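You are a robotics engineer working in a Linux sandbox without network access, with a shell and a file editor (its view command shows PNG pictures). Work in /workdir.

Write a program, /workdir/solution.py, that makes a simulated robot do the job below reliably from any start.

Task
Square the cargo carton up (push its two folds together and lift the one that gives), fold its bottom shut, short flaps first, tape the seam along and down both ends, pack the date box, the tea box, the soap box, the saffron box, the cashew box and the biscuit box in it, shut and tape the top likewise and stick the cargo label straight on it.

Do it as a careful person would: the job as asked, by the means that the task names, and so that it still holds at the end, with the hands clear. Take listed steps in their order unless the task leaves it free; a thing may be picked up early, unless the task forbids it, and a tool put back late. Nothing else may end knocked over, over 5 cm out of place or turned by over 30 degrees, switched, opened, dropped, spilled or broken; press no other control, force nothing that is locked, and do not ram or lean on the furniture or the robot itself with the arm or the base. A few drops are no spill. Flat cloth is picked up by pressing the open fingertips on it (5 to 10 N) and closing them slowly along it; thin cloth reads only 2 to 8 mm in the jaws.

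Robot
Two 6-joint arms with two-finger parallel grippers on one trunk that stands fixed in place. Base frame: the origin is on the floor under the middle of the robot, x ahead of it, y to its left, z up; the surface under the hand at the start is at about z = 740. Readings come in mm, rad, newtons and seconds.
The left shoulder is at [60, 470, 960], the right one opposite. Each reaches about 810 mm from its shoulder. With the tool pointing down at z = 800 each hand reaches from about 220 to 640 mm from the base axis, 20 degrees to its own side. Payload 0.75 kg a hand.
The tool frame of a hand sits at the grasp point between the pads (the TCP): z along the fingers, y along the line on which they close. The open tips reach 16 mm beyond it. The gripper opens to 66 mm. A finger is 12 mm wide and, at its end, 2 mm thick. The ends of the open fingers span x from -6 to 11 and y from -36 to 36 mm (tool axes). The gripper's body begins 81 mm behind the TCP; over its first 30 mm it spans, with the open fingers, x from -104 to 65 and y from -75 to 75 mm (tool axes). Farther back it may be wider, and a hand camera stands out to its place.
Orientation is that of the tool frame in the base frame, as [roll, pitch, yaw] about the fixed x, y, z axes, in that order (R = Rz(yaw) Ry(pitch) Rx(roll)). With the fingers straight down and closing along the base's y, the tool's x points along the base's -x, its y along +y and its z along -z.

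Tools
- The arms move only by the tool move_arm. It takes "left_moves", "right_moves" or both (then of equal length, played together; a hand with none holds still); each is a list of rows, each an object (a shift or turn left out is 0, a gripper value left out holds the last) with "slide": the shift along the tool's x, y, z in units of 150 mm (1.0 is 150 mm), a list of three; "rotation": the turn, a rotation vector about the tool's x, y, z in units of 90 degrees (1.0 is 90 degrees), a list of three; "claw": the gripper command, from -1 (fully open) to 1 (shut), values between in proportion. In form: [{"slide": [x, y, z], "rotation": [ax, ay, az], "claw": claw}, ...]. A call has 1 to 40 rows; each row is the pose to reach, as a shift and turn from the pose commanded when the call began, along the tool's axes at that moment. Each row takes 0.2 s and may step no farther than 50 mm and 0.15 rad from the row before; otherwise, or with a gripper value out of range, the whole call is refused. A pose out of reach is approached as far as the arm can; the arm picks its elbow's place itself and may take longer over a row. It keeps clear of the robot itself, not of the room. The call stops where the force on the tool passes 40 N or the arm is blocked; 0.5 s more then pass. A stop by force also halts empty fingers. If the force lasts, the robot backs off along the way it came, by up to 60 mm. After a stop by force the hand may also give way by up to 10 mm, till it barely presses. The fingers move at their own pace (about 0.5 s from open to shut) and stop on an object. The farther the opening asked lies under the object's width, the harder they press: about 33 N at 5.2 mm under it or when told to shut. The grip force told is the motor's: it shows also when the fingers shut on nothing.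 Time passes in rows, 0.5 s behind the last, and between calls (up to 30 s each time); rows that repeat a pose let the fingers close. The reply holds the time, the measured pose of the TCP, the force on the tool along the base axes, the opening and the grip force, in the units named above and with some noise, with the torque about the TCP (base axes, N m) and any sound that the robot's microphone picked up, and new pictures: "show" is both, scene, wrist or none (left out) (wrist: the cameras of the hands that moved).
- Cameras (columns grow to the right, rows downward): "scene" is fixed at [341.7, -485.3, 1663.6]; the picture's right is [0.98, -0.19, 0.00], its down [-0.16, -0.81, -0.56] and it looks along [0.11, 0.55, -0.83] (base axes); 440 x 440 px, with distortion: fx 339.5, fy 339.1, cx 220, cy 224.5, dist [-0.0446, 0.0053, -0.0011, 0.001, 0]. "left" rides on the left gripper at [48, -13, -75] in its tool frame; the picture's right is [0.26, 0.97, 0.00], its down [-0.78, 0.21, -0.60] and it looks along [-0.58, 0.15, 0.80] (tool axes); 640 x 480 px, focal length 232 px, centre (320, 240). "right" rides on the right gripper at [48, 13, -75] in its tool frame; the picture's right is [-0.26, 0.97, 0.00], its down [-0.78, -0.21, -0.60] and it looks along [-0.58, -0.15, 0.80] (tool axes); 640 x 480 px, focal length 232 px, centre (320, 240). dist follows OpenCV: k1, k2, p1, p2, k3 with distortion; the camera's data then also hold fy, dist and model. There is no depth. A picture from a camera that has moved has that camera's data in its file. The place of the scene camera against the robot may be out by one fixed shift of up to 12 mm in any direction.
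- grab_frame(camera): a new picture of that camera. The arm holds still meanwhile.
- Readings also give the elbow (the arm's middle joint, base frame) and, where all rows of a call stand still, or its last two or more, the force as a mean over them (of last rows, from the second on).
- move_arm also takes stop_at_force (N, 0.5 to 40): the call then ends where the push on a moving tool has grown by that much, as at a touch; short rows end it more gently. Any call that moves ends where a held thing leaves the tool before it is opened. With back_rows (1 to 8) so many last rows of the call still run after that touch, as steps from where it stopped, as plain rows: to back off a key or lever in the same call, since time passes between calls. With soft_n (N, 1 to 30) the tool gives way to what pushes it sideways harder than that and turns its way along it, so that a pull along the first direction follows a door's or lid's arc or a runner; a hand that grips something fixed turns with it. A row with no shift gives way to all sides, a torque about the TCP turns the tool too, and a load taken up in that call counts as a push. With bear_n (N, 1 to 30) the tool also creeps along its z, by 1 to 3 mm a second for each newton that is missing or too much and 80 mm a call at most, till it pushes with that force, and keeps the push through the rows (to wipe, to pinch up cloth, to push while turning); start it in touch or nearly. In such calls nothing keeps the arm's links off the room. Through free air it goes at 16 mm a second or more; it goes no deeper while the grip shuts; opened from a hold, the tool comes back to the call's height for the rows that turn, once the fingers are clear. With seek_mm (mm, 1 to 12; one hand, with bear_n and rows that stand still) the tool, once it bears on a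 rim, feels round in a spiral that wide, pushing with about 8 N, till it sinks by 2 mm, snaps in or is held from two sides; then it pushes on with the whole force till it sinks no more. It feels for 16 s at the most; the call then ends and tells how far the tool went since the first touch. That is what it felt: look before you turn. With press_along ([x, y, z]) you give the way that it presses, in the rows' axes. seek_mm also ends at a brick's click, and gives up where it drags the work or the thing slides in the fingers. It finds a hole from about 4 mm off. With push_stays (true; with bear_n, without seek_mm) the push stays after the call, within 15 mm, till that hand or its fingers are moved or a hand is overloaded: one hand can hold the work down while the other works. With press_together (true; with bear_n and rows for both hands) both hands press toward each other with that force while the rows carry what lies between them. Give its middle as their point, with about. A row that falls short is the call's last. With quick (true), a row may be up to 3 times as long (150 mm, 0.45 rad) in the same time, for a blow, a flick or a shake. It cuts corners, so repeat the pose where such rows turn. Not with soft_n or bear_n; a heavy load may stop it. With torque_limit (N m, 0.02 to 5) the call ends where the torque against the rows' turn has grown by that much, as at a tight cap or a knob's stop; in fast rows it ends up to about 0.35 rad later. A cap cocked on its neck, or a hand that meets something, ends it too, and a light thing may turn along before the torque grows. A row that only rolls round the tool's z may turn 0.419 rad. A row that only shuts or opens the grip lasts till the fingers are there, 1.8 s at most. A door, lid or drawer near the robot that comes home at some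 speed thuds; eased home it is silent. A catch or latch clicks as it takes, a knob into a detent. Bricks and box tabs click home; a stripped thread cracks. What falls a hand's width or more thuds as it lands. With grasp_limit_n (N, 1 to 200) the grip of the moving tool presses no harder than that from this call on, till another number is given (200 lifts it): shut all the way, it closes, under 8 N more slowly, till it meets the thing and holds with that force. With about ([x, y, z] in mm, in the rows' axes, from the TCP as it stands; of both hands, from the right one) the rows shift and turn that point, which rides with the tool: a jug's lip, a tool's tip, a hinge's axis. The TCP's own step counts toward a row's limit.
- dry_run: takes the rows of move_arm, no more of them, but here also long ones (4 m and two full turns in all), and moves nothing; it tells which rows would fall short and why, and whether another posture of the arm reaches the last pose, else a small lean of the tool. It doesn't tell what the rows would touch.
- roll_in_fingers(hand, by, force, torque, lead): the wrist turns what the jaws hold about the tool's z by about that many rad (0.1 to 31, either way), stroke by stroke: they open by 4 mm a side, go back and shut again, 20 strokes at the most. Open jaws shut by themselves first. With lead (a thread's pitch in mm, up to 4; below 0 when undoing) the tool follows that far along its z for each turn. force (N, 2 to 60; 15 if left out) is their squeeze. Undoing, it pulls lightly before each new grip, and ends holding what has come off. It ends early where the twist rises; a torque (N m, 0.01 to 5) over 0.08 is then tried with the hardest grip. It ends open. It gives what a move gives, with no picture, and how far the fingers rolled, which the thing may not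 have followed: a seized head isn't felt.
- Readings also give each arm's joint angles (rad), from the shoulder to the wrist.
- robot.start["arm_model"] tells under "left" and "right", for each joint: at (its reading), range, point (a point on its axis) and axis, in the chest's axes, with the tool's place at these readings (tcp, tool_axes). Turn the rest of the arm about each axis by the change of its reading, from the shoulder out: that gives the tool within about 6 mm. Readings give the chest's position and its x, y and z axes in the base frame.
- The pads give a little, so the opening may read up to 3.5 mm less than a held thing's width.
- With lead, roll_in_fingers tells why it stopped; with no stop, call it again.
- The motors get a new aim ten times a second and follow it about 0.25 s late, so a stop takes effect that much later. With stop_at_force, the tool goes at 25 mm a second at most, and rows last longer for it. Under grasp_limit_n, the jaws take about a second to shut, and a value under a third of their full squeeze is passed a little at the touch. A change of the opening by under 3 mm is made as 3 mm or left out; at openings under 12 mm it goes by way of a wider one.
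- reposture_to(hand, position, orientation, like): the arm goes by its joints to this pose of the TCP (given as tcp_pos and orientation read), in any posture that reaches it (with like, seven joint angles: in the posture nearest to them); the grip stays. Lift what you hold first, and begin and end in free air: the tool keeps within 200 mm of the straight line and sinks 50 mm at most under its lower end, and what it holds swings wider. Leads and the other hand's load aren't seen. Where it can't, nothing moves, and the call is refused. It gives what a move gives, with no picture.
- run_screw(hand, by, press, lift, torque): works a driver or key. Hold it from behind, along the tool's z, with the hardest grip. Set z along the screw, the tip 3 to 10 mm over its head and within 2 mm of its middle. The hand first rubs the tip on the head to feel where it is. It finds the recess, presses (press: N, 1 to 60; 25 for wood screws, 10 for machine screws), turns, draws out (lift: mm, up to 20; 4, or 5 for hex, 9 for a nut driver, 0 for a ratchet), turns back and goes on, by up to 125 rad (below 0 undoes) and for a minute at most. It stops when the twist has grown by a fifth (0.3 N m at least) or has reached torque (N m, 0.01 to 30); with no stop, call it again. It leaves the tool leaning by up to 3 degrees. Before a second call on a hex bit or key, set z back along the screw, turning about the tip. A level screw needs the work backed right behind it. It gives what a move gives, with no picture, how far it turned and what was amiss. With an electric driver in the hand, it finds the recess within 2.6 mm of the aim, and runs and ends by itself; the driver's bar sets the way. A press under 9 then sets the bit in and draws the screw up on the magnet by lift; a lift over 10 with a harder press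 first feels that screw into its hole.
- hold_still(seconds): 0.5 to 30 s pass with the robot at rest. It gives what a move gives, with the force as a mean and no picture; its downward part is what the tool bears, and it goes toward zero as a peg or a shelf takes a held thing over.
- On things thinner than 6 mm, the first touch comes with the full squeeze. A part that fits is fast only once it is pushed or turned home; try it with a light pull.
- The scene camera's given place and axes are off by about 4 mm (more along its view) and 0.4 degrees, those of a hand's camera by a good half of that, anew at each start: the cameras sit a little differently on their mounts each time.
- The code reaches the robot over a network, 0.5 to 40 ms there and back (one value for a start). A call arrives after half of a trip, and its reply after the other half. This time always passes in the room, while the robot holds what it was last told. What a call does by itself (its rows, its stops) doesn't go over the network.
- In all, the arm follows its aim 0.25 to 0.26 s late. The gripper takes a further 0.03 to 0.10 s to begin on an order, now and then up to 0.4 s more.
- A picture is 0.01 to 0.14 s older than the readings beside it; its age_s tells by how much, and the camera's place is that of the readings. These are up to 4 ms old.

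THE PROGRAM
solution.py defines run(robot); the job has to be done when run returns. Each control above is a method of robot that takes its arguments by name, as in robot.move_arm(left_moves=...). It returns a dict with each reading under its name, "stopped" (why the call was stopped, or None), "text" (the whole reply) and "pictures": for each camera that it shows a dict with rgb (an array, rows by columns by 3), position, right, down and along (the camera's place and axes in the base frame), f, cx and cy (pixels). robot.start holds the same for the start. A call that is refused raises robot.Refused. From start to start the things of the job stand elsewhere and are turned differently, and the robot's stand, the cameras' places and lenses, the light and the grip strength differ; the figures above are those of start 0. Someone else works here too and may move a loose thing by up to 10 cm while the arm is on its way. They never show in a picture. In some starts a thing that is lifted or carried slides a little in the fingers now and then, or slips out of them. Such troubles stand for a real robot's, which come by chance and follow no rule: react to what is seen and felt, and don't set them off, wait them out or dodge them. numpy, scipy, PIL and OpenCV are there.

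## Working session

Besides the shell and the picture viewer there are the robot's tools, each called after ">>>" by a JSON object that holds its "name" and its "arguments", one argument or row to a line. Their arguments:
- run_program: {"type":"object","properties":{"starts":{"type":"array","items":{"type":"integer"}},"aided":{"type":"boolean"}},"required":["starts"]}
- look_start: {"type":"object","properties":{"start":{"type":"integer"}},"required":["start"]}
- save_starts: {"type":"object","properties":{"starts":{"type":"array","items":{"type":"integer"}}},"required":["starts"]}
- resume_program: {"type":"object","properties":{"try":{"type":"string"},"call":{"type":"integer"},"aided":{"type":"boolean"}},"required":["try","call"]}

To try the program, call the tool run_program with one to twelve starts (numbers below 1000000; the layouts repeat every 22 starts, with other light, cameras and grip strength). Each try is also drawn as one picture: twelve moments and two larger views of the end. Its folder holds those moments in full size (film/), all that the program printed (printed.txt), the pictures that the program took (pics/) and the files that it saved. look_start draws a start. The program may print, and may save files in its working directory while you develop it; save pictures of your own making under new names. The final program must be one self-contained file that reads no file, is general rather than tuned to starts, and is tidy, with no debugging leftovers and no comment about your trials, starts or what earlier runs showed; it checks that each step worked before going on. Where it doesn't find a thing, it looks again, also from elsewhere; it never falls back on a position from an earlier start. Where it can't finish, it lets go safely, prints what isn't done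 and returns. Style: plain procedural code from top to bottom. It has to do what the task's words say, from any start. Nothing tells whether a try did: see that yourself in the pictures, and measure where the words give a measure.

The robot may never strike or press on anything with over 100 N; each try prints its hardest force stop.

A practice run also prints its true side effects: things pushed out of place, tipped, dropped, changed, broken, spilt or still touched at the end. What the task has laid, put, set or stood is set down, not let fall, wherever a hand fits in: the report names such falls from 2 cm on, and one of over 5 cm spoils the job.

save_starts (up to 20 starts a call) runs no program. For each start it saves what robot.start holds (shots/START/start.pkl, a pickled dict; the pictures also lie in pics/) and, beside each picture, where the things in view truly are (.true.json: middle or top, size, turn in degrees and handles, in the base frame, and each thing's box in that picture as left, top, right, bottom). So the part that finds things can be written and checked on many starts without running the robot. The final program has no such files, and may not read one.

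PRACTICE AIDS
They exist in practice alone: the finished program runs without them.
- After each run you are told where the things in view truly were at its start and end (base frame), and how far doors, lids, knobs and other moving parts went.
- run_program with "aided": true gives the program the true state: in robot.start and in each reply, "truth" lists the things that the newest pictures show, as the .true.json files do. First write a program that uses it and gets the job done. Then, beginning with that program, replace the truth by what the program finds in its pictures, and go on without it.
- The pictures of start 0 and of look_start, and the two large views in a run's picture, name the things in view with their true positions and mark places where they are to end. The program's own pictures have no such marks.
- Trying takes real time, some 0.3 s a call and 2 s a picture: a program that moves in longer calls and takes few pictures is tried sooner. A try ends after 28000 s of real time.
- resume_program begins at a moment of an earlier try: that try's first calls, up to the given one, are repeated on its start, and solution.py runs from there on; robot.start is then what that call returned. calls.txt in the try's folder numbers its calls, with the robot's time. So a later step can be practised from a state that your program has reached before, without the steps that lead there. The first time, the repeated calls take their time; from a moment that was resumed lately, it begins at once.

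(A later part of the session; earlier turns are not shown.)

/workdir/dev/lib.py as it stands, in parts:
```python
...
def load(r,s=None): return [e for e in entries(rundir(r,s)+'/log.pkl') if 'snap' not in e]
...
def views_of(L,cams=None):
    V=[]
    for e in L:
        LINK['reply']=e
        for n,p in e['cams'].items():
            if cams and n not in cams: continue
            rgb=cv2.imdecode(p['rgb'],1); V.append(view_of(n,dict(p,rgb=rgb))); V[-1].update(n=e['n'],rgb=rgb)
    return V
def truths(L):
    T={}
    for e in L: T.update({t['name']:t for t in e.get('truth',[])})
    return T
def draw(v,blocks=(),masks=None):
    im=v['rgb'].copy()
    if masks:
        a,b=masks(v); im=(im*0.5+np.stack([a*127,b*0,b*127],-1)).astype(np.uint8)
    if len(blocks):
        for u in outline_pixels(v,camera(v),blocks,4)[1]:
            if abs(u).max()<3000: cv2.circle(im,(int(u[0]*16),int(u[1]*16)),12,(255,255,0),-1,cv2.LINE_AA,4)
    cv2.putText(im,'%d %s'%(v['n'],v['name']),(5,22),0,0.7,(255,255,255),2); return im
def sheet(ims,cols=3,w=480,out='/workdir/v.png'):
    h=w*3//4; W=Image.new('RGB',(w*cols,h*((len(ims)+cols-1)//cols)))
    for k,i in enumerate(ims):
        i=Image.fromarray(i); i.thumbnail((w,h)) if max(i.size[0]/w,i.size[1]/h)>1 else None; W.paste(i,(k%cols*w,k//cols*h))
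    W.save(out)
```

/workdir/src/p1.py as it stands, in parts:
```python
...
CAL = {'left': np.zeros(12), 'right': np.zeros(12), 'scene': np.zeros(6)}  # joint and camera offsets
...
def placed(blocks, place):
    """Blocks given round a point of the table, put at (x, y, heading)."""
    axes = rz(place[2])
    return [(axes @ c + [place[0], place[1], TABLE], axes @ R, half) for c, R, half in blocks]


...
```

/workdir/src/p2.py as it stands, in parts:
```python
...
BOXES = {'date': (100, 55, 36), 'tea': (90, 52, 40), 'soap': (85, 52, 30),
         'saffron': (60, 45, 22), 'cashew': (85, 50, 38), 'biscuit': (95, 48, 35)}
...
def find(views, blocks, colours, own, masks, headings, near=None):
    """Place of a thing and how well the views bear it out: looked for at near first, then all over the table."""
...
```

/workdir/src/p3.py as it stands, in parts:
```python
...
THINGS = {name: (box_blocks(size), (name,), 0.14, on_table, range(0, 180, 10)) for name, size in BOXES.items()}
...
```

```bash
cd /workdir; cat src/p6.py src/p7.py src/p8.py src/p9.py
```

```text
# ---------------------------------------------------------------- taping

HANGING = tilted(0, 52, 180).T                             # the gun's axes in the tool, once it hangs in the jaws
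ON_SEAM = np.array([[-1.0, 0, 0], [0, 0, 1], [0, 1, 0]])   # its axes in the carton's, with the handle level
GUN_BALLS = [(230, -35, 0, 28), (200, -10, 0, 35), (125, 26, 0, 60), (40, 0, 0, 20), (-50, 0, 0, 20)]
END, TAIL = 135.5, 52                                      # where the roller's middle is on an end wall; how far down it goes


def gun_grasp(place, lift=0, back=0):
    return at(beside(place, 35, 0, GUN_HEIGHT - 2 + lift), tilted(place[2], 42, 180), (0, 0, back))


def gun_grasp_cost(place):
    poses = [gun_grasp(place, 50, 40), gun_grasp(place), gun_grasp(place, 150)]
    return lack_of_room('right', poses, 44, ('gun', 'table')) + crowding(placed(THINGS['gun'][0] + UNSEEN_PARTS['gun'], place), 15, 'gun')


def slide_gun(goal):
    drag('gun', goal, {'right': (*HUB[:2], GUN_HEIGHT + 25)}, 10, 56)


def see_gun():
    """Measure with the hand's own camera how the gun lies in the jaws. Tells whether it is there."""
    point, axes, _ = pose_of('right')

    def lie(values):
        own = turn(values[:3]) @ HANGING
        return own @ [-38, 0, 6] + values[3:], own

    def model(values):
        handle, own = lie(values)
        return [(point + axes @ (handle + own @ c), axes @ own @ R, half) for c, R, half in HANDLE + HUB_FACE]

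    views = shoot('right')
    GUN['values'] = fit(views, model, GUN.get('values', np.zeros(6)) * [0, 1, 0, 1, 0, 1], [1.5, 8, 1.5, 8, 1.5, 8], red_on_rest, (50, 25, 10, 4), 4.0)
    handle, own = lie(GUN['values'])
    GUN.update(roller=handle + own @ ROLLER, axes=own)
    carry('right', [(*(handle + own @ ball[:3]), ball[3]) for ball in GUN_BALLS], 4.0, handle + own @ [100, 10, 0], GUN['roller'])
    return gap_of('right') > 8 and agreement(views, model(GUN['values']), red_on_rest, 4.0) > 0.4


def take_gun():
    """Take the gun by its handle, after pulling it nearer if it lies too far off."""
    for _ in range(8):
        place = PLACE['gun']
        if gun_grasp_cost(place) > 6:
            hub = beside(place, *HUB)
            turned = [np.r_[(hub - rz(a) @ HUB)[:2] + [dx, dy], a] for a in place[2] + np.arange(-20, 21, 10)
                      for dx in range(-100, 41, 20) for dy in range(-80, 81, 20)]
            slide_gun(min(turned, key=lambda p: gun_grasp_cost(p + [15, 0, 0]) + (norm(p - place) + abs(p[2] - place[2])) / 50))
            continue
        travel('right', gun_grasp(place, 50, 40), gun_grasp(place), gun_grasp(place, 150), gap=44)
        if locate('gun', 'right', shoot('right')) > 15 or missed('right') > 15:
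            continue
        place = PLACE['gun']
        glide('right', gun_grasp(place, 22, 20), free=True)
        glide('right', gun_grasp(place, 4), step=8, free=True)
        settle('right')
        grip('right', 0, grasp_limit_n=200)
        if gap_of('right') > 12:
            ARM['right']['taken'] = aim_of('right')
            carry('right', [(0, 0, 0, 1)], 4.0, HANGING @ [65, 10, 0])
            glide('right', gun_grasp(place, 24), step=5)
            glide('right', gun_grasp(place, 150))
            GUN.clear()
            if see_gun():
                del ROOM['gun']
                return
            glide('right', gun_grasp(place, 4), step=8)
            carry('right')
        grip('right', 44)
        glide('right', gun_grasp(place, 25, 20), gun_grasp(place, 90, 40), free=True)
    need(False, 'the tape gun cannot be picked up')


def put_gun_down():
    place = PLACE['gun']
    shift = GUN['roller'] - GUN['axes'] @ (ROLLER - [38, 0, -6])
    down = [at(pose[0], pose[1], shift) for pose in (gun_grasp(place, lift) for lift in (120, 45, 4))]
    travel('right', *down)
    glide('right', down[1])
    carry('right')
    glide('right', down[2], step=5)
    grip('right', 44)
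    glide('right', *[moved(down[2], lift * UP - back * down[2][1][:, 2]) for lift, back in ((21, 20), (86, 40))], free=True)
    locate('gun', 'right', shoot('right'))


def roller_pose(x, z, slope, along=0, down=0, y=0):
    """The gun with its roller at x, y, z from the middle of the top, pushing along the seam and down."""
    axes = CARTON['axes'] @ ry(-slope) @ ON_SEAM @ GUN['axes'].T
    return at(on_top(x, y, z), axes, GUN['roller'], CARTON['axes'] @ [along, 0, -down])


def roll(*points, step=6):
    need(glide('right', *[roller_pose(*point) for point in points], step=step), 'the tape gun was held up')
    point, axes, _ = pose_of('right')
    return (point + axes @ GUN['roller'] - on_top(0, 0, 0)) @ CARTON['axes']


def across_seam(z, down=0):
    """The left hand's open fingertips on both long flaps."""
    return at(on_top(88, 0, z), lean(35, 0, 180), (4, 0, 16), -down * UP)


def beside_seam(z, down=0):
    return at(on_top(10, -58, z), lean(15, -32), TIP, -down * UP)


def lay_tape():
    """Roll up the far end, along the seam and down the near end while the left hand holds the carton."""
    whole = [(-165, 25, 78), (-150, -TAIL, 80), (-END, 20, 78), (0, 12, 78), (102, 12, 76), (104, 12, 38), (END, -TAIL, 38), (160, -76, 70)]
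    travel('left', across_seam(75), across_seam(0), gap=66)
    need(travel('right', *[roller_pose(*point) for point in whole]) and see_gun(), 'the tape gun slipped')
    see_carton()
    glide('left', across_seam(50), free=True)
    glide('left', across_seam(42), across_seam(34, 14), across_seam(0, 20), across_seam(0, 24), step=6)
    need(missed('left') < 15, 'the long flaps cannot be pressed shut')
    note_carton(upper=(90,) * 4)
    glide('right', roller_pose(-160, -TAIL + 2, 80), roller_pose(-150, -TAIL, 80), step=8, free=True)
    see_carton()
    x = roll((-END, -TAIL, 80), (-END, -TAIL, 80, 8))[0]
    need(abs(x + 130) < 16, 'the roller does not meet the far end')
    roll((x, -TAIL, 80, 8), (x, -5, 78, 8))
    roll((x, 2, 78, 8), (x, 12, 78, 4), (x + 3, 22, 78), (x + 26, 22, 78), step=4)
    need(see_gun(), 'the tape gun slipped')
    z = roll((x + 27, 14, 78), (x + 27, 14, 78, 0, 9))[2]
    need(abs(z - 13) < 12, 'the roller does not meet the top')
    roll((x + 35, z, 78, 3, 9), (15, z, 80, 3, 9))
    glide('left', across_seam(3), across_seam(20), at(on_top(150, -60, 70), across_seam(0)[1]), step=10, free=True)
    travel('left', moved(beside_seam(60), CARTON['axes'] @ [-20, -72, 0]), beside_seam(0), gap=0)
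    need(see_gun(), 'the tape gun slipped')
    z = roll((102, z, 76, 3, 9), (104, z - 2, 38, 2, 8))[2]
    glide('left', beside_seam(30), beside_seam(0), beside_seam(0, 20), step=10)
    roll((114, z + 2, 38, 4, 7), step=3)
    roll((118, z + 2, 38, 4), (140, z, 39, 3), (141, z - 18, 39, 2), step=4)
    x = roll((END, z - 20, 38), (END, z - 20, 38, -9), step=3)[0]
    need(abs(x - 124) < 16, 'the roller does not meet the near end')
    roll((x, z - 12 - TAIL, 38, -9, 1), step=4)
    roll((x + 2, -TAIL, 48, -5), (x + 14, -60, 54, -2), (x + 20, -68, 58, -2), (x + 22, -74, 62, -2), (x + 24, -76, 70, -2), (x + 40, -74, 70))
    roll((175, -20, 75))
    glide('left', beside_seam(2), beside_seam(30), moved(beside_seam(70), CARTON['axes'] @ [10, -72, 0]), step=10, free=True)
    park('left')


def tape_holds():
    """Whether the pictures show tape along the seam and down both ends."""
    views = look('left', on_top(250, -70, 110), on_top(100, 0, -10)) + look('right', on_top(-250, 70, 110), on_top(-100, 0, -10))
    see_carton()
    views += shoot('scene')
    strips = [(views, [on_top(x + dx, y, 0) for dx in range(0, 51, 10) for y in (-9, 9)]) for x in (-115, -55, 5, 65)]
    strips += [([view], [on_top(x, y, z) for z in (-12, -22, -32) for y in (-9, 0, 9)]) for view, x in zip(views, (123.5, -123.5))]
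    return min(max(share_of([view], ('tape',), np.array(points)) for view in seen_in) for seen_in, points in strips) > 0.5


def tape_seam():
    for _ in range(2):
        take_gun()
        lay_tape()
        put_gun_down()
        if tape_holds():
            return
    need(False, 'the tape is not all along the seam and down both ends')


def return_gun():
    """Slide the gun back to where it lay at first, if it had to be pulled nearer."""
    home = PLACE['gun at first']
    for _ in range(4):
        if norm(beside(PLACE['gun'], *HUB) - beside(home, *HUB)) < 18 and abs(wrap(PLACE['gun'][2] - home[2])) < 10:
            return
        slide_gun(np.r_[home[:2], PLACE['gun'][2] + wrap(home[2] - PLACE['gun'][2])])
    need(False, 'the tape gun is not back in its place')


# ---------------------------------------------------------------- turning the carton over and packing it

DIAGONAL = 29.0   # from the seam to the line through two upright edges
# for each box: its place along and across the carton, the hand's lean across it, what it lies on, the hand's lean along it, the grasp's offset
SLOTS = {'date': (56, 30, 18, 0, 0, -10), 'tea': (54, -30, -18, 0, 0, -8), 'soap': (-48, 28, 17, 0, 27, 8),
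         'saffron': (-48, -28, -17, 0, 27, 8), 'cashew': (-48, 34, 20, 30, 27, 8), 'biscuit': (-50, -34, -20, 22, 27, 10)}


def on_edge(hand, middle, azimuth, pitch, roll, over=0, force=0, back=0):
    """Open fingers round an upright edge of the carton, which has turned by over about the line between the hands."""
    line = rz(azimuth)[:, 0]
    inwards = line * MIRROR[hand]
    axes = turn(-line * over) @ turn(np.cross(UP, inwards) * pitch) @ frame(inwards, UP) @ rz(roll)
    return at(middle - inwards * (123 + back), axes, TIP, force * inwards)


def turn_over():
    """Hold the carton between two opposite edges and stand it on its taped bottom."""
    goal = free_place(*PACK_PLACE)

    def station(z, over, pitches, force=0, back=0):
        start = np.r_[CARTON['middle'][:2], heading(CARTON['axes']) % 360 - DIAGONAL]
        x, y, azimuth = start + (goal + [0, 0, DIAGONAL] - start) * over / 180
        return {hand: on_edge(hand, np.array([x, y, z]), azimuth, pitch, roll, over, force, back)
                for hand, pitch, roll in zip(HANDS, pitches, (168, 0))}

    def swing():
        return [station(932, over, (0, (45 if over < 90 else -25) * cos(over) ** 2), 9) for over in range(0, 181, 5)]

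    high, low, first, last = ON_FLAPS - 32, ON_BOTTOM + 32, (15, 45), (-38, -35)
    for hand in HANDS:
        way = [station(880, 0, first, 0, 65), station(high, 0, first)] + swing()[::3] + [station(low, 180, last)]
        travel(hand, *[poses[hand] for poses in way], gap=66)
    see_carton()
    glide_both([station(high, 0, first, 0, 45)], free=True)
    glide_both([station(high, 0, first, 0, 12)], step=10, free=True)
    glide_both([station(high, 0, first), station(high, 0, first, 9)], step=3)
    need(max(missed(hand) for hand in HANDS) < 14, 'the hands do not meet the carton\'s edges')
    glide_both([station(870, 0, first, 9)], step=5)
    glide_both(swing(), step=8)
    glide_both([station(890, 180, (-10, -35), 9), station(low + 21, 180, last, 9)], step=8)
    glide_both([station(low, 180, last, 9)], step=4)
    glide_both([station(low + 2, 180, last), station(low + 4, 180, last, 0, 15), station(low + 36, 180, last, 0, 60)], step=6)
    note_carton(middle=np.r_[goal[:2], ON_BOTTOM], axes=rz(goal[2]), skew=0, upper=(0,) * 4, lower=(90,) * 4)
    see_carton()


def slide_carton():
    """Slide the upright carton between two opposite edges to where it can be shut and taped."""
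    goal = free_place(*WORK_PLACE)

    def station(share, z, force=0, back=0):
        start = np.r_[CARTON['middle'][:2], heading(CARTON['axes']) % 360]
        x, y, angle = start + (goal - start) * share
        return {hand: on_edge(hand, np.array([x, y, z]), angle - DIAGONAL, pitch, 180, 0, force, back) for hand, pitch in zip(HANDS, (30, 59))}

    for _ in range(3):
        if off_from(goal) < 16:
            return
        for hand in HANDS:
            travel(hand, station(0, 860, 0, 65)[hand], *[station(k / 10, 820)[hand] for k in range(11)], gap=66)
        see_carton()
        glide_both([station(0, 820, 0, 45)], free=True)
        glide_both([station(0, 820, 0, 12)], step=10, free=True)
        glide_both([station(0, 820), station(0, 820, 8)], step=3)
        glide_both([station(k / 20, 820, 8) for k in range(1, 21)])
        glide_both([station(1, 820), station(1, 822, 0, 15), station(1, 865, 0, 60)], step=6)
        note_carton(middle=np.r_[goal[:2], ON_BOTTOM], axes=rz(goal[2]))
        see_carton()
    need(off_from(goal) < 25, 'the carton does not stand where it can be shut')


def depth_of_grasp(name):
    return 3 if BOXES[name][2] > 25 else -1


def box_grasp(name, place, across, lift=0):
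    along, offset = SLOTS[name][4:]
    return at(beside(place, offset, 0, BOXES[name][2] - depth_of_grasp(name) + lift), rz(place[2]) @ rx(across) @ ry(along) @ DOWN)


def best_grasp(name, place):
    """Cost, half turn and sideways lean of the easiest grasp of a box."""
    options = []
    for half_turn in (0, 180):
        for across in range(-20, 21, 5):
            poses = [box_grasp(name, place + [0, 0, half_turn], across, lift) for lift in (70, 0)]
            cost = abs(across) / 2 + lack_of_room('left', poses, 66, (name, 'table'), 8) + min(best_run('left', poses)[0], 20) / 2
            options.append((cost, half_turn, across))
    return min(options)


def take_box(name):
    length, width, height = BOXES[name]
    for _ in range(8):
        place = PLACE[name]
        cost, half_turn, across = best_grasp(name, place)
        if cost > 24:
            goals = [place + [dx, dy, turned] for dx in range(-90, 91, 30) for dy in range(-90, 91, 30) for turned in (-30, 0, 30)]
            clear = [goal for goal in goals if not any(crowding(placed(THINGS[name][0], place + (goal - place) * f), 4, name) for f in (0.3, 0.6, 1))]
            goal = min(clear + [place], key=lambda goal: best_grasp(name, goal)[0] + norm(goal - place) / 30)
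            if best_grasp(name, goal)[0] < cost - 5:
                drag(name, goal, {'left': (0, 0, height)}, 5, 24)
                continue
        travel('left', *[box_grasp(name, place + [0, 0, half_turn], across, lift) for lift in (70, 0)], gap=66)
        if locate(name, 'left', shoot('left')) > 15 or missed('left') > 15:
            continue
        place = PLACE[name] + [0, 0, half_turn]
        glide('left', box_grasp(name, place, across, 28), free=True)
        glide('left', box_grasp(name, place, across), step=8)
        grip('left', 0, grasp_limit_n=12)
        if abs(gap_of('left') - width) < 8:
            axes, ARM['left']['taken'] = (ry(SLOTS[name][4]) @ DOWN).T, aim_of('left')
            carry('left', [(*(axes @ [x - SLOTS[name][5], 0, depth_of_grasp(name) - height / 2]), 32) for x in (20 - length / 2, 0, length / 2 - 20)], 1.0)
            clear_of_stand = moved(box_grasp(name, place, across, 90), [max(0, 300 - place[0]) / 2, 0, 0])
            if glide('left', box_grasp(name, place, across, 20), step=6) and glide('left', clear_of_stand) and gap_of('left') > width - 8:
                del ROOM[name]
                return
            carry('left')
        grip('left', 66)
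        glide('left', box_grasp(name, place, across, 90), free=True)
    need(False, 'the %s box cannot be picked up' % name)


def lay_box(name):
    """Lower the held box past the flaps, leaning the hand so that it fits in. Tells whether the box got there."""
    (x, y, across, base, along, offset), (_, width, height) = SLOTS[name], BOXES[name]
    side = np.sign(y)
    floor = TABLE + 7.5 + base + (height - depth_of_grasp(name)) * cos(across) + width / 2 * sin(abs(across))

    def spot(y, z, share=1.0):
        return at(on_top(x + offset, y, z - on_top(0, 0, 0)[2]), CARTON['axes'] @ rx(share * across) @ ry(along) @ DOWN)

    if not travel('left', spot(0, 995, 0), spot(y, 900), spot(y, floor)) or gap_of('left') < width - 8:
        return False
    see_carton()
    glide('left', spot(5 * side, 960, 0.2), free=True)
    glide('left', spot(y + 8 * side, 900), spot(y + 8 * side, 868), spot(y - 6 * side, 848), spot(y - 6 * side, floor + 22), step=10)
    glide('left', spot(y, floor + 12), spot(y, floor), step=4)
    carry('left')
    grip('left', min(66, width + 14))
    glide('left', spot(y - side, floor + 25), spot(y, 880), spot(0, 965, 0), step=15, free=True)
    return True


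def pack():
    park('right')
    for name in BOXES:
        for attempt in range(4):
            need(attempt < 3, 'the %s box keeps slipping' % name)
            take_box(name)
            if lay_box(name):
                break
            carry('left')
            locate(name, 'left')
    grip('left', 66, grasp_limit_n=200)


# ---------------------------------------------------------------- the label

LABEL_ACROSS = 42   # from the seam to the label's middle


def label_hold(middle, axes, pitch, bend, gap, shift=(0, 0, 0), lie=(0, 0, 0)):
    """The lower finger under the label's near third, which is bent up by an angle; lie is its shift and turn in the fingers."""
    way = axes @ ry(pitch)[:, 0]
    tool = frame(way, np.cross(UP, way))
    point = middle + axes @ (np.array([-19 - 38 * cos(bend), 0, 38 * sin(bend)]) + shift)
    return at(point, tool @ ry(-lie[2]), (2 + lie[0], -gap / 2 * np.sign(tool[2, 1]), 2 + lie[1]))


def on_feeder(pitch, bend, gap, shift=(0, 0, 0)):
    return label_hold(beside(PLACE['label'], 0, 0, LABEL_HEIGHT), rz(PLACE['label'][2]), pitch, bend, gap, shift)


def label_approach(pitch):
    return [on_feeder(pitch, 0, 66, shift) for shift in ((-16, 0, 45), (-8 - 14 * cos(pitch), 0, 0), (0, 0, 0))]


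def take_label():
    """Scoop up the end of the label that stands out from the feeder, pinch it and peel the label off."""
    for _ in range(5):
        pitch = min(range(55, 76, 5), key=lambda p: p / 5 + lack_of_room('right', label_approach(p)[:2] + [on_feeder(p, p, 16)], 66, ('label',), 16))
        travel('right', *label_approach(pitch), on_feeder(pitch, pitch, 0, (14, 0, 150)), gap=66)
        if locate('label', 'right', shoot('right')) > 15 or missed('right') > 15:
            continue
        glide('right', label_approach(pitch)[1], step=8, free=True)
        settle('right')
        glide('right', label_approach(pitch)[2], step=5)
        bends = list(range(5, pitch + 1, 5)) + [pitch] * 5
        gaps = list(np.interp(bends[:-5], [0, pitch], [66, 16])) + [10, 5, 0, 0, 0]
        play({'right': [on_feeder(pitch, bend, gap) for bend, gap in zip(bends, gaps)]}, {'right': gaps})
        ARM['right']['taken'] = aim_of('right')
        glide('right', *[on_feeder(pitch, pitch, 0, shift) for shift in ((8, 0, 15), (14, 0, 35), (14, 0, 70), (14, 0, 150))], step=6)
        carry('right', [(0, 0, 25, 42), (0, 0, 70, 42)])
        return
    need(False, 'the label cannot be picked up')


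def over_carton(shift, lie=(0, 0, 0), gap=0):
    return label_hold(on_top(0, LABEL_ACROSS, 0), CARTON['axes'], 40, 40, gap, shift, lie)


def see_label():
    """The shift and turn of the label in the right hand's fingers, or None if it is not there."""
    point, axes, _ = pose_of('right')

    def model(values):
        edge, own, blocks = point + axes @ [2 + values[0], 0, 2 + values[1]], axes @ ry(values[2]), []
        for bend in (0, *values[3:]):
            own = own @ rx(bend)
            blocks.append(block(edge + 19 * own[:, 2], own, (38, 0.2, 19)))
            edge = edge + 38 * own[:, 2]
        return blocks

    for eye in ((150, 0, 190), (110, -90, 210)):
        views = look('left', on_top(*eye), on_top(0, LABEL_ACROSS, 60), CARTON['axes'][:, 1])
        values = fit(views, model, np.zeros(5), [8, 8, 8, 15, 15], white_on_rest, (40, 20, 10, 4), 4.0)
        if agreement(views, model(values), white_on_rest, 4.0) > 0.6:
            return values[:3]
    return None


def dab(x, z, down=0):
    return at(on_top(x, LABEL_ACROSS - 3, z), lean(44, -10, 180), (4, 0, 16), -down * UP)


def stick_label(lie):
    """Lay the label along the seam, press its far end down, draw the fingers out and press all of it."""
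    see_carton()
    glide('right', over_carton((10, 0, 75), lie), free=True)
    settle('right')
    glide('right', *[over_carton((z / 6, 0, z), lie) for z in (60, 36, 12, 2)], step=5)
    travel('left', dab(55, 50), dab(48, 0), gap=36)
    glide('left', dab(44, 10), dab(44, 0), dab(44, 0, 7), step=5)
    carry('right')
    gaps = [4, 8, 12, 14, 14]
    play({'right': [over_carton((0, 0, 2), lie, gap) for gap in gaps]}, {'right': gaps})
    pose = aim_of('right')
    glide('right', moved(pose, -50 * pose[1][:, 2] - 15 * CARTON['axes'][:, 0]), step=4)
    glide('right', moved(aim_of('right'), [0, -90, 50]), free=True)
    park('right')
    glide('left', dab(44, 0), dab(44, 18), step=6)
    for x in (15, -10, -30, -48):
        glide('left', dab(x + 6, 30), dab(x, 8), dab(x, 0), dab(x, 0, 8), dab(x, 0, 8), dab(x, 0), dab(x, 30), step=6)


def check_label():
    views = look('left', on_top(60, 0, 220), on_top(0, 20, 0), CARTON['axes'][:, 0])
    see_carton()
    lying_on_top = [block((0, 0, on_top(0, 0, 0.5)[2] - TABLE), np.eye(3), LABEL[0][2])]
    score, place = find(views, lying_on_top, ('white',), 0.3, white_on_rest, range(0, 180, 10), on_top(0, LABEL_ACROSS, 0))
    need(score > 0.6, 'the label is not seen flat on the carton')
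    need(abs(wrap(place[2] - heading(CARTON['axes']), 180)) < 8, 'the label sticks askew')


def label_carton():
    for _ in range(3):
        take_label()
        travel('right', over_carton((10, 0, 75)), over_carton((0, 0, 2)))
        lie = see_label()
        if lie is not None:
            stick_label(lie)
            check_label()
            return
        carry('right')
    need(False, 'the label does not stay in the fingers')


# ---------------------------------------------------------------- the job

def let_go():
    """Put back what the hands hold, open them and draw them away."""
    for hand in HANDS:
        try:
            resync(hand)
            if len(ARM[hand]['held']):
                travel(hand, moved(ARM[hand]['taken'], 80 * UP), ARM[hand]['taken'])
                glide(hand, ARM[hand]['taken'], step=6)
            carry(hand)
            grip(hand, min(66, gap_of(hand) + 20))
            glide(hand, moved(aim_of(hand), 30 * UP - 50 * aim_of(hand)[1][:, 2]))
            park(hand)
        except Exception as trouble:
            print('The %s hand is not drawn away: %s' % (hand, trouble))


STEPS = [('finding the things', survey), ('squaring the carton', square), ('standing it bottom up', stand_up),
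         ('shutting the bottom', shut_flaps), ('taping the bottom', tape_seam), ('turning it over', turn_over),
         ('packing', pack), ('turning it for shutting', slide_carton), ('shutting the top', shut_flaps), ('taping the top', tape_seam),
         ('putting the tape gun back', return_gun), ('labelling', label_carton)]


def run(robot):
    LINK.update(robot=robot, reply=robot.start)
    for number, (_, step) in enumerate(STEPS):
        try:
            step()
        except Exception as trouble:
            print('Stopped, as %s. Not done: %s.' % (trouble, ', '.join(name for name, _ in STEPS[number:])))
            let_go()
            return
    for hand in HANDS:
        park(hand)
    print('The carton is packed, taped and labelled.')
```

```bash
cd /workdir; cat dev/harness.py dev/b.sh dev/s.sh dev/o.sh dev/v.py dev/lib.py; cat dev/probes.py | head -120
```

```text
# ================================================================ DEV HARNESS
import pickle, sys, time, glob, traceback, copy
np.set_printoptions(precision=1, suppress=True, linewidth=220)
H = {'n': 0, 'stage': '', 'truth': {}, 'fresh': {}, 'gauge': np.zeros(3), 'clock': 0}
STD = ('mean force', 'stops so far', 'stopped in row', 'tcp_pos', 'orientation', 'wrist_force', 'moment', 'finger_gap', 'finger_force', 'joint angles', 'elbow', 'joints allow', 'chest', 'clock')
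STATE = ('ARM', 'CAL', 'CAST', 'ROOM', 'PLACE', 'CARTON', 'GUN')
SKIP = ('play', 'glide', 'glide_both', 'grip', 'call', 'where', '<listcomp>', '<lambda>', 'run', '<module>', 'wait', 'shoot', 'say', 'wrapped', 'record', 'roll')
def where():
    st = [f for f in traceback.extract_stack()[:-1] if f.filename == traceback.extract_stack()[-1].filename and f.name not in SKIP]
    return '/'.join(f.name for f in st[-3:]) + (':%d' % st[-1].lineno if st else '')
def say(*a):
    with open('out.txt', 'a') as f: print('%d' % H['n'], *a, file=f)
def dump(e):
    with open('log.pkl', 'ab') as f: pickle.dump(e, f)
def record(name, r, k):
    for t in r.get('truth', []): H['truth'][t['name']] = t; H['fresh'][t['name']] = H['n']
    e = {x: v for x, v in r.items() if x != 'pictures'}
    e['cams'] = {c: dict(p, rgb=cv2.imencode('.png', p['rgb'], [cv2.IMWRITE_PNG_COMPRESSION, 1])[1]) for c, p in r.get('pictures', {}).items()}
    e.update(n=H['n'], call=name, tag=where(), stage=H['stage'], cal=dict(CAL), aim={h: ARM[h].get('aim') for h in ARM}, held={h: ARM[h].get('held') for h in ARM}, carton=copy.deepcopy(CARTON), gun=copy.deepcopy(GUN), place=copy.deepcopy(PLACE), moved=[h for h in HANDS if h + '_moves' in k])
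    if 'clock' not in e:
        e.update({x: v for x, v in LINK['reply'].items() if x.startswith(('left_', 'right_', 'clock'))})
    H['clock'] = e['clock']; dump(e)
    extra = [l for l in r.get('text', '').split('\n') if l and not any(s in l for s in STD)] if name != 'grab_frame' and name != 'start' else []
    if extra and not all('rip' in x for x in extra) or r.get('stopped'): say('!!', e['tag'], r.get('stopped'), ' | '.join(extra)[:230])
class Proxy:
    def __init__(s, robot): s.robot = robot; s.start = robot.start; s.Refused = robot.Refused
    def __getattr__(s, name):
        def call(**k):
            if name == 'move_arm' and 'show' not in k:
                w = where()
                for key, cams in SHOW.items():
                    if key in w or key == H['stage']: k['show'] = cams
            try: r = getattr(s.robot, name)(**k)
            except s.Refused as e:
                say('REFUSED', where(), e); raise
            H['n'] += 1; record(name, r, k); return r
        return call
_need = need
def need(condition, trouble):
    if not condition: say('NEED', where(), trouble)
    _need(condition, trouble)
def snapshot(name):
    dump({'snap': name, 'n': H['n'], 'state': copy.deepcopy({k: globals()[k] for k in STATE}), 'H': copy.deepcopy(H), 'reply': {k: v for k, v in LINK['reply'].items() if k != 'pictures'}})
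def entries(path):
    with open(path, 'rb') as f:
        while True:
            try: yield pickle.load(f)
            except EOFError: return
def staged(name, step):
    def wrapped():
        H['stage'] = name; say('==', name, '%.0f s' % H['clock']); snapshot(name); t = time.process_time()
        if name == STOP: raise KeyboardInterrupt
        try: step()
        except RuntimeError: raise
        except Exception: say(traceback.format_exc()[-700:]); raise
    return wrapped
_run = run
def run(robot):
    STEPS[:] = list(zip('survey square stand shut1 tape1 flip pack slide shut2 tape2 home label'.split(), [s for _, s in STEPS]))
    robot = Proxy(robot); LINK['reply'] = robot.start
    if RESUME:
        e = [e for e in entries(glob.glob('/workdir/runs/%s*/log.pkl' % RESUME[0])[0]) if e.get('snap') == RESUME[1]][-1]
        for k in STATE: globals()[k].update(e['state'][k])
        H.update(e['H']); robot.start = e['reply']; del STEPS[:[n for n, _ in STEPS].index(RESUME[1])]
    else:
        record('start', robot.start, {})
        for k in EXP:
            if norm(np.array(pickle.load(open('/workdir/shots/%d/start.pkl' % k, 'rb'))['right_tcp_pos']) - robot.start['right_tcp_pos']) < 1.5: EXP[k]()
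    STEPS[:] = [(n, staged(n, s)) for n, s in STEPS]
    try: _run(robot)
    except KeyboardInterrupt: pass
    say('== end %.0f s, cpu %.0f' % (H['clock'], time.process_time())); snapshot('end')
#!/bin/bash
# usage: b.sh 'SHOW={..};RESUME=(..);STOP=..' [extra files] : builds the dev solution
cd /workdir; o="$1"; shift
{ cat src/p?.py; cat dev/harness.py; echo "SHOW={};RESUME=None;STOP=None;EXP={}"; [ -f dev/probes.py ] && cat dev/probes.py; echo "$o"; for f in "$@"; do cat $f; done; } > solution.py
python3 -m py_compile solution.py
#!/bin/bash
# s.sh run : unusual lines of all starts
r=${1:--}; [ $r = - ] && r=$(ls /workdir/runs | sort | tail -1 | cut -c1-3)
for d in $(ls -d /workdir/runs/${r}_* | sort -t t -k3 -n); do echo "## $(basename $d)"; grep -E '!!|NEED|REFUSED|locate|tape False|see_label|^[0-9]+ label|Error|drag [^c]|laid.*(False|t[1-9])' $d/out.txt | grep -v "heard: snap$\|locate carton" | sed 's/; the commanded pose is now the measured one//; s/out of reach, approached as far as the arm can/OOR/; s/the held thing left the tool/LEFT/' | cut -c1-${2:-170}; done
#!/bin/bash
# o.sh [run] [width] : out.txt of all starts of the last run
r=${1:--}; [ $r = - ] && r=$(ls /workdir/runs | sort | tail -1 | cut -c1-3)
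for d in /workdir/runs/${r}_*; do echo "## $(basename $d)"; grep -v "${3:-^$}" $d/out.txt | cut -c1-${2:-200}; done
# v.py run start n0 n1 : per-call table
import sys; exec(open('/workdir/dev/lib.py').read())
r,s=sys.argv[1],sys.argv[2]; L=load(r,s); n0,n1=int(sys.argv[3]),int(sys.argv[4]); old={}
f=lambda v:'(%s)'%' '.join('%.0f'%x for x in v)
for e in L:
    if not n0<=e['n']<=n1: continue
    CAL.update(e['cal']); LINK['reply']=e; o=[]
    for h in e['moved']:
        o.append('%s%s F%s g%.0f'%(h[0].upper(),f(pose_of(h)[0]-NEXT[h][0]) if (NEXT:=next((x['aim'] for x in L if x['n']==e['n']),None)) and NEXT.get(h) else '',f(e[h+'_wrist_force']),e[h+'_finger_gap']))
    for t in e.get('truth',[]):
        n=t['name']; k=None
        if n=='cargo carton': k,v='C','%s y%.0f t%.0f'%(f(t['centre']),t['yaw'],t['tilt'])
        elif n.endswith('wall'): k,v='w','%.0f'%(t['now'] if 'back' not in n else 180-t['now'])
        elif n.endswith('flap'): k,v=''.join(w[0] for w in n.split()[2:4]),'%.0f'%t['now']
        elif len(sys.argv)>5 and any(x in n for x in sys.argv[5].split(',')): k,v=n[:9],'%s y%.0f t%.0f'%(f(t.get('centre',t.get('top'))),t['yaw'],t.get('tilt',0))
        if k and old.get(k,'0')!=v.replace('-0','0'): o.append(k+'='+v); old[k]=v.replace('-0','0')
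    if o: print(e['n'],e['tag'].split('/')[-1],*o)
import pickle,glob,json,time,sys,os
for _f in sorted(glob.glob('/workdir/src/p*.py')): exec(compile(open(_f).read(),_f,'exec'))
from PIL import Image, ImageDraw
np.set_printoptions(precision=1,suppress=True,linewidth=200)
def entries(path):
    with open(path,'rb') as f:
        while True:
            try: yield pickle.load(f)
            except EOFError: return
def rundir(r,s=None):
    if r=='-': r=sorted(glob.glob('/workdir/runs/*'))[-1].split('/')[-1][:3]
    return glob.glob('/workdir/runs/%s_start%s'%(r,'*' if s is None else s))[0]
def starts(r): return sorted(int(d.split('start')[1]) for d in glob.glob('/workdir/runs/%s_start*'%rundir(r).split('/')[-1][:3]))
def load(r,s=None): return [e for e in entries(rundir(r,s)+'/log.pkl') if 'snap' not in e]
def snap(r,s,name):
    e=[e for e in entries(rundir(r,s)+'/log.pkl') if e.get('snap')==name][-1]
    for k,v in e['state'].items(): globals()[k].clear(); globals()[k].update(v)
    LINK['reply']=e['reply']; return e
def views_of(L,cams=None):
    V=[]
    for e in L:
        LINK['reply']=e
        for n,p in e['cams'].items():
            if cams and n not in cams: continue
            rgb=cv2.imdecode(p['rgb'],1); V.append(view_of(n,dict(p,rgb=rgb))); V[-1].update(n=e['n'],rgb=rgb)
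    return V
def truths(L):
    T={}
    for e in L: T.update({t['name']:t for t in e.get('truth',[])})
    return T
def draw(v,blocks=(),masks=None):
    im=v['rgb'].copy()
    if masks:
        a,b=masks(v); im=(im*0.5+np.stack([a*127,b*0,b*127],-1)).astype(np.uint8)
    if len(blocks):
        for u in outline_pixels(v,camera(v),blocks,4)[1]:
            if abs(u).max()<3000: cv2.circle(im,(int(u[0]*16),int(u[1]*16)),12,(255,255,0),-1,cv2.LINE_AA,4)
    cv2.putText(im,'%d %s'%(v['n'],v['name']),(5,22),0,0.7,(255,255,255),2); return im
def sheet(ims,cols=3,w=480,out='/workdir/v.png'):
    h=w*3//4; W=Image.new('RGB',(w*cols,h*((len(ims)+cols-1)//cols)))
    for k,i in enumerate(ims):
        i=Image.fromarray(i); i.thumbnail((w,h)) if max(i.size[0]/w,i.size[1]/h)>1 else None; W.paste(i,(k%cols*w,k//cols*h))
    W.save(out)
def tr(name): return H['truth'].get(name) if H['n'] - H['fresh'].get(name, -99) < 6 else None
_cal = calibrate
def calibrate():
    _cal(); t = H['truth'].get('cargo carton')
    if t: H['gauge'] = np.r_[np.array(t['centre'][:2]) - PLACE['carton'][:2], 0]; say('gauge', H['gauge'])
_see = see_carton
def see_carton(*a, **k):
    before = CARTON['middle'], heading(CARTON['axes']); r = _see(*a, **k); t = tr('cargo carton'); err = ''
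    if t:
        w = [CARTON['middle'] + CARTON['axes'] @ side_of(CARTON['skew'], i)[0] + H['gauge'] - t['centre'] for i in (1, 3)]
        walls = [x['now'] if 'back' not in n else 180 - x['now'] for n, x in H['truth'].items() if n.endswith('wall') and tr(n)]
        err = 'err %s %.1f true wall %s tilt %s' % (min(w, key=norm), wrap(heading(CARTON['axes']) - t['yaw'], 180), walls[:1], t['tilt'])
    say('see', where().split('/')[-2], CARTON['middle'], '%.0f skew %.0f' % (heading(CARTON['axes']), CARTON['skew']), np.round(CARTON['upper']).astype(int), 'moved %.0f' % norm(before[0] - CARTON['middle']), err,
        ' '.join(''.join(w[0] for w in n.split()[2:4]) + '%.0f' % x['now'] for n, x in H['truth'].items() if n.endswith('flap') and tr(n) and abs(x['now']) > 3))
    return r
_locate = locate
def locate(name, *a, **k):
    n0 = H['n']; r = _locate(name, *a, **k); t = H['truth'].get({'gun': 'red tape gun', 'label': 'cargo label', 'carton': 'cargo carton'}.get(name, name + ' box')); err = np.zeros(3)
    if t: err = np.r_[PLACE[name][:2] + H['gauge'][:2] - (t['handles'][0] if name == 'gun' else t['centre'])[:2], wrap(PLACE[name][2] - t['yaw'] - 90 * (name in ('label', 'carton')), 180)]
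    if H['n'] > n0 or norm(err) > 7 or 6 < r < np.inf: say('locate', name, PLACE[name], 'off %.0f' % r, 'err', err, 'calls', H['n'] - n0)
    return r
_drag = drag
def drag(name, goal, *a):
    say('drag', name, PLACE[name], goal); _drag(name, goal, *a)
def brief(n):
    t = H['truth'].get(n); return t and '%s %s y%.0f t%.0f (%d ago)' % (n[:12], t['centre'], t['yaw'], t['tilt'], H['n'] - H['fresh'][n])
_agree = agreement
def agreement(*a):
    H['score'] = _agree(*a); return H['score']
_sg = see_gun
def see_gun():
    r = _sg(); t = tr('red tape gun'); p, R, _ = pose_of('right')
    say('gun', GUN['values'], 'score %.2f gap %.0f' % (H['score'], gap_of('right')), t and (R @ GUN['axes']).T @ (p + R @ (GUN['roller'] - GUN['axes'] @ ROLLER) + H['gauge'] - t['handles'][0])); return r
_roll = roll
def roll(*a, **k):
    r = _roll(*a, **k); x = LINK['reply']['text']
    say('roll', np.array(a[-1]).round().astype(int), r.round().astype(int), 'F', (np.array(LINK['reply']['right_wrist_force']) @ CARTON['axes']).round().astype(int), 'rip' * x.count('rip'), 'SNAP' * ('snap' in x)); return r
_share = share_of
def share_of(views, colours, points):
    r = _share(views, colours, points); H.setdefault('shares', []).append(round(float(r), 2)); return r
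_th = tape_holds
def tape_holds():
    H['shares'] = []; r = _th(); say('tape', r, H['shares'][-14:]); return r
_lb = lay_box
def lay_box(n):
    r = _lb(n); shoot('left'); t = H['truth'][n + ' box']
    say('laid', n, r, ((np.array(t['centre']) - H['gauge'] - on_top(0, 0, 0)) @ CARTON['axes']).round(), 'y%.0f t%.0f' % (wrap(t['yaw'] - heading(CARTON['axes']), 180), t['tilt'])); return r
_sl = see_label
def see_label():
    r = _sl(); say('see_label', r, '%.2f' % H['score'], brief('cargo label')); return r
_cl = check_label
def check_label():
    try: _cl()
    finally:
        t = H['truth']['cargo label']
        say('label', ((np.array(t['centre']) - H['gauge'] - on_top(0, 0, 0)) @ CARTON['axes']).round(), 'y%.1f' % wrap(t['yaw'] - heading(CARTON['axes']) - 90, 180), t['tilt'], t['foot_top_z'], '%.2f' % H['score'])
```

```bash
cd /workdir; tail -20 runs/085_start2/out.txt | cut -c1-220; tail -12 runs/085_start2/calls.txt; dev/s.sh 085 | cut -c1-180 | head -120
```

```text
0 == survey 0 s
38 gauge [-0.  -0.1  0. ]
48 ame, name + ' box')); err = np.zeros(3)
                     ~~~~~~~^^^^^^^^^^^^^^^
  File "solution.py", line 905, in locate
    score, place = find(views, *THINGS[name], known if attempt % 2 else place)
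                   ~~~~^^^^^^^^^^^^^^^^^^^^^^^^^^^^^^^^^^^^^^^^^^^^^^^^^^^^^^^
  File "solution.py", line 812, in find
    place = search(views, blocks, shade, headings, *area)
  File "solution.py", line 695, in search
    plans.append((sum(sample(shade(view), p) for view, p in zip(views, pixels)) / (seen + 0.3)).astype(np.float32))
                 ^^^^^^^^^^^^^^^^^^^^^^^^^^^^^^^^^^^^^^^^^^^^^^^^^^^^^^^^^^^^^^^^^^^^^^^^^^^^^^^^^^^^^
AttributeError: 'float' object has no attribute 'astype'

54 == end 115 s, cpu 15
43 97.7 s move_arm
44 97.8 s grab_frame
45 99.4 s move_arm
46 99.4 s grab_frame
47 99.5 s grab_frame
48 103.7 s move_arm
49 106.9 s move_arm
50 108.9 s move_arm
51 110.8 s move_arm
52 112.2 s move_arm
53 114.1 s move_arm
54 115.3 s move_arm
## 085_start1
255 locate soap [471.  496.  115.2] off 1 err [-2.7  3.3  0.2] calls 2
298 locate cashew [534.4 391.7  13.2] off 83 err [-1.3  1.9  0.2] calls 2
319 locate biscuit [717.6 373.4  35.2] off 3 err [-3.   3.7 -1.8] calls 2
397 !! tape_seam/lay_tape/travel:461 stopped in row 27 (right hand): LEFT heard: thud
397 NEED tape_seam/lay_tape/need:1834 the tape gun slipped
## 085_start2
  File "solution.py", line 905, in locate
AttributeError: 'float' object has no attribute 'astype'
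## 085_start3
68 locate label [ 264.4 -265.3   -0.1] off inf err [-2.  -2.7 -0.1] calls 21
69 locate soap [245.8 321.5   3.2] off inf err [ 1.3 -6.9 -6.8] calls 0
139 !! shut_flaps/trap_short_flaps:1261 stopped in row 13 (left hand): LEFT 
148 !! shut_flaps/fold_second_long_flap:1279 stopped in row 7 (left hand): LEFT 
149 !! shut_flaps/fold_second_long_flap:1279 stopped in row 4 (left hand): LEFT 
280 locate soap [243.4 327.2   9.8] off 9 err [-1.  -1.2 -0.2] calls 0
316 locate cashew [577.6 355.3 161.4] off 4 err [-1.9  0.9  0.4] calls 2
325 locate cashew [556.4 271.1 163.9] off 87 err [-3.1 -0.3 -0.1] calls 2
469 !! label_carton/take_label:1674 None right hand OOR: row 6 (row 6: the arm would meet the robot's body; short by 10.0 mm and 0.0 rad)
475 see_label [ 0.6 -0.5 -1.3] 0.95 cargo label [383.0, -81.0, 904.0] y55 t51 (0 ago)
496 label [ 3. 38.  0.] y1.9 0 [844.0, 845.0] 0.95
## 085_start4
50 locate soap [531.3 332.4  65.7] off inf err [-0.5  2.1  0.7] calls 2
331 !! shut_flaps/fold_short_flaps/travel:461 None left hand OOR: row 16 (row 16: the arm can't take that pose from this posture; short by 6.0 mm and 0.035 rad)
376 !! tape_seam/take_gun:1375 stopped in row 4 (right hand): LEFT 
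385 locate gun [ 553.1 -464.4   76.8] off 23 err [2.3 2.3 0.8] calls 2
441 !! label_carton/take_label/travel:461 None right hand OOR: row 20 (row 20: the arm can't take that pose from this posture; short by 6.0 mm and 0.035 rad)
451 see_label [2.2 3.5 0.2] 0.95 cargo label [380.0, -74.0, 902.0] y57 t52 (0 ago)
474 label [ 3. 42.  0.] y0.5 0 [844.0, 845.0] 0.95
## 085_start5
47 locate gun [ 721.7 -437.    82. ] off inf err [ 4.4  7.4 -0. ] calls 0
48 locate saffron [518.5 489.9  96.3] off inf err [-6.9  3.2  1.3] calls 0
48 locate biscuit [658.5 466.5  52.4] off inf err [-6.8  5.8  0.4] calls 0
137 drag gun [ 721.7 -437.    82. ] [ 637.6 -432.2   62. ]
140 locate gun [ 723.2 -439.    83.3] off 3 err [5.9 5.3 1.3] calls 0
146 locate gun [ 664.7 -441.6   72.7] off 31 err [7.4 4.8 0.7] calls 0
146 drag gun [ 664.7 -441.6   72.7] [ 641.9 -449.8   52.7]
149 locate gun [ 664.8 -441.1   72. ] off 1 err [ 7.5  5.3 -0. ] calls 0
155 locate gun [ 668.7 -448.1   68.9] off 31 err [8.4 4.2 0.9] calls 0
155 drag gun [ 668.7 -448.1   68.9] [ 646.8 -453.5   48.9]
158 locate gun [ 667.5 -448.2   69.2] off 1 err [7.2 4.2 1.2] calls 0
164 locate gun [ 668.7 -454.5   61.6] off 25 err [ 8.4  4.9 -0.4] calls 0
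166 locate gun [ 669.4 -455.5   62.5] off 2 err [9.1 3.9 0.5] calls 0
210 locate gun [ 664.9 -461.4   63.2] off 7 err [8.6 3.  1.2] calls 0
218 tape False [0.57, 0.0, 0.91, 0.79, 0.17, 0.91, 0.9, 0.84, 0.91, 0.91, 0.63, 0.91, 0.91, 0.3]
220 locate gun [ 663.5 -464.7   62.9] off 4 err [ 7.2 -0.3  0.9] calls 0
264 locate gun [ 664.8 -468.2   65. ] off 4 err [8.4 3.1 1. ] calls 0
272 tape False [0.63, 0.0, 0.91, 0.84, 0.16, 0.91, 0.91, 0.86, 0.91, 0.91, 0.63, 0.91, 0.91, 0.32]
272 NEED tape_seam/need:1834 the tape is not all along the seam and down both ends
## 085_start8
225 locate tea [386.7 511.6 138.3] off 4 err [ 1.7  7.7 -0.7] calls 0
278 locate cashew [670.6 298.   90.2] off 5 err [-1.4  5.2  1.2] calls 2
297 locate biscuit [721.5 419.9  41.2] off 3 err [-1.5  5.1 -0.8] calls 2
428 see_label [ 3.1  0.  -0. ] 0.95 cargo label [376.0, -78.0, 902.0] y57 t51 (0 ago)
450 label [ 4. 44.  0.] y1.4 0 [844.0, 845.0] 0.95
## 085_start9
232 !! lay_box/lay_box/travel:461 stopped in row 6 (left hand): LEFT heard: thud
233 laid tea False [406. -32. -85.] y-89 t0
235 locate tea [453.7 409.8  -5.8] off 98 err [-5.6 -2.1 -2.8] calls 2
254 locate soap [558.7 532.   -2. ] off 4 err [-6.7 -4.  -0. ] calls 0
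261 locate soap [546.8 612.5  -2.6] off 81 err [-8.6  4.5  0.4] calls 0
263 locate soap [545.8 611.5  -2.6] off 1 err [-9.6  3.5  0.4] calls 0
278 drag saffron [666.4 223.1  64.2] [606.4 223.1  94.2]
287 locate saffron [607.1 227.6  80.3] off 15 err [-3.3  3.6  0.3] calls 0
310 !! pack/take_box:1603 stopped in row 4 (left hand): LEFT 
314 locate cashew [525.5 350.6  -4.6] off 10 err [-4.8  1.6  0.4] calls 0
370 !! shut_flaps/fold_short_flaps:1241 stopped in row 2 (right hand): the force on the tool passed its limit at 45 N (the readings are from after the stop) 
446 locate gun [ 629.  -465.5   81.3] off 7 err [2.6 3.5 0.3] calls 0
463 see_label [-0.4 -4.2 -0.1] 0.95 cargo label [377.0, -86.0, 905.0] y58 t51 (0 ago)
485 label [ 5. 41.  0.] y1.0 0 [844.0, 845.0] 0.95
## 085_start14
54 locate label [ 310.7 -312.    22.6] off inf err [-3.9 -3.1 -0.4] calls 7
192 locate gun [ 522.9 -417.7   73.8] off 6 err [-4.7  1.3 -0.2] calls 0
305 locate biscuit [625.7 428.   -2.2] off 8 err [-9.9  2.9  1.8] calls 0
418 locate gun [ 521.  -423.9   73.5] off 7 err [-4.6  2.  -0.5] calls 0
435 see_label [ -2.3 -14.8   0.5] 0.95 cargo label [390.0, -77.0, 910.0] y57 t52 (0 ago)
456 label [ 1. 44.  0.] y-0.1 0 [844.0, 845.0] 0.95
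```

```bash
cd /workdir; cat > dev/t14.py <<'E'
import sys; exec(open('/workdir/dev/lib.py').read())
r=sys.argv[1]
for s in map(int,sys.argv[2].split(',')):
    L=load(r,s); e=[e for e in L if e['n']==47][0]; CAL.update(e['cal'])
    k=[e['n'] for e in L if 'sweep' in e['tag'] or ('survey' in e['tag'] and 'scene' in e['cams'] and 'calib' not in e['tag'])]
    n1=[e['n'] for e in L if e['tag'].split(':')[0].endswith('survey') and 'scene' in e['cams']][0]
    V=views_of([e for e in L if n1-8<=e['n']<=n1 and e['call']=='grab_frame'])
    T=truths([e for e in L if e['n']<=n1])
    print(s,n1,len(V),[v['name'] for v in V])
    for name,tn in (('leaflet',None),('gun','red tape gun'),('label','cargo label')):
        sc,pl=find(V,*THINGS[name]); t=T.get(tn)
        print('  ',name,'%.2f'%sc,pl,t and (t['centre'],t['yaw']))
E
python3 dev/t14.py 085 2,3,14,1,5
```

```text
2 47 5 ['left', 'left', 'right', 'right', 'scene']
   leaflet 0.72 [646.3 152.5  -2.1] None
   gun 0.90 [ 613.2 -469.8   64.8] ([634.0, -381.0, 769.0], 65.0)
   label 0.86 [ 304.4 -287.9  -29.1] ([302.0, -287.0, 815.0], -119.0)
3 47 5 ['left', 'left', 'right', 'right', 'scene']
   leaflet 0.60 [634.   52.9   0.5] None
   gun 0.95 [ 524.1 -461.7   80. ] ([523.0, -371.0, 769.0], 80.0)
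   label 0.25 [716.7 -88.5  32.5] ([270.0, -265.0, 815.0], -90.0)
14 47 5 ['left', 'left', 'right', 'right', 'scene']
   leaflet 0.67 [689.2  59.5  -6.6] None
   gun 0.84 [ 522.9 -412.6   73.8] ([534.0, -318.0, 769.0], 74.0)
   label 0.35 [697.2  84.1 -47.7] ([312.0, -309.0, 815.0], -67.0)
1 47 5 ['left', 'left', 'right', 'right', 'scene']
   leaflet 0.62 [673.5  42.3  13.7] None
   gun 0.89 [ 603.6 -446.7   64.5] ([630.0, -358.0, 769.0], 65.0)
   label 0.91 [ 367.8 -296.5   30.6] ([371.0, -295.0, 815.0], -60.0)
5 47 5 ['left', 'left', 'right', 'right', 'scene']
   leaflet 0.54 [656.4  67.2  -1. ] None
   gun 0.87 [ 721.7 -437.    82. ] ([708.0, -356.0, 769.0], 82.0)
   label 0.93 [ 420.8 -317.8   25.3] ([411.0, -323.0, 815.0], -65.0)
```

```bash
cd /workdir; cat > dev/t14.py <<'E'
import sys; exec(open('/workdir/dev/lib.py').read())
r=sys.argv[1]; ims=[]
for s in map(int,sys.argv[2].split(',')):
    L=load(r,s); e=[e for e in L if e['n']==47][0]; CAL.update(e['cal'])
    n1=[e['n'] for e in L if e['tag'].split(':')[0].endswith('survey') and 'scene' in e['cams']][0]
    V=views_of([e for e in L if n1-8<=e['n']<=n1 and e['call']=='grab_frame'])
    T=truths([e for e in L if e['n']<=n1]); B=[]
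    for name in BOXES:
        sc,pl=find(V,*THINGS[name]); t=T.get(name+' box'); B+=placed(THINGS[name][0],pl)
        print('  ',name,'%.2f'%sc,pl,t and (t['centre'],t['yaw']))
    ims+=[draw(v,B) for v in V if v['name']!='right']
sheet(ims,3,560)
E
python3 dev/t14.py 085 2
```

```text
   date 0.77 [286.1 382.2  60.5] ([290.0, 384.0, 758.0], 61.0)
   tea 0.81 [290.2 511.4  39.2] ([294.0, 512.0, 760.0], -140.0)
   soap 0.97 [406.7 488.1  10.7] ([408.0, 487.0, 755.0], -170.0)
   saffron 0.56 [ 617.3 -510.5   65.5] ([554.0, 280.0, 751.0], -179.0)
   cashew 0.93 [459.  308.8  62.3] ([461.0, 309.0, 759.0], 63.0)
   biscuit 0.98 [579.9 382.9  69. ] ([582.0, 382.0, 757.0], -111.0)
```

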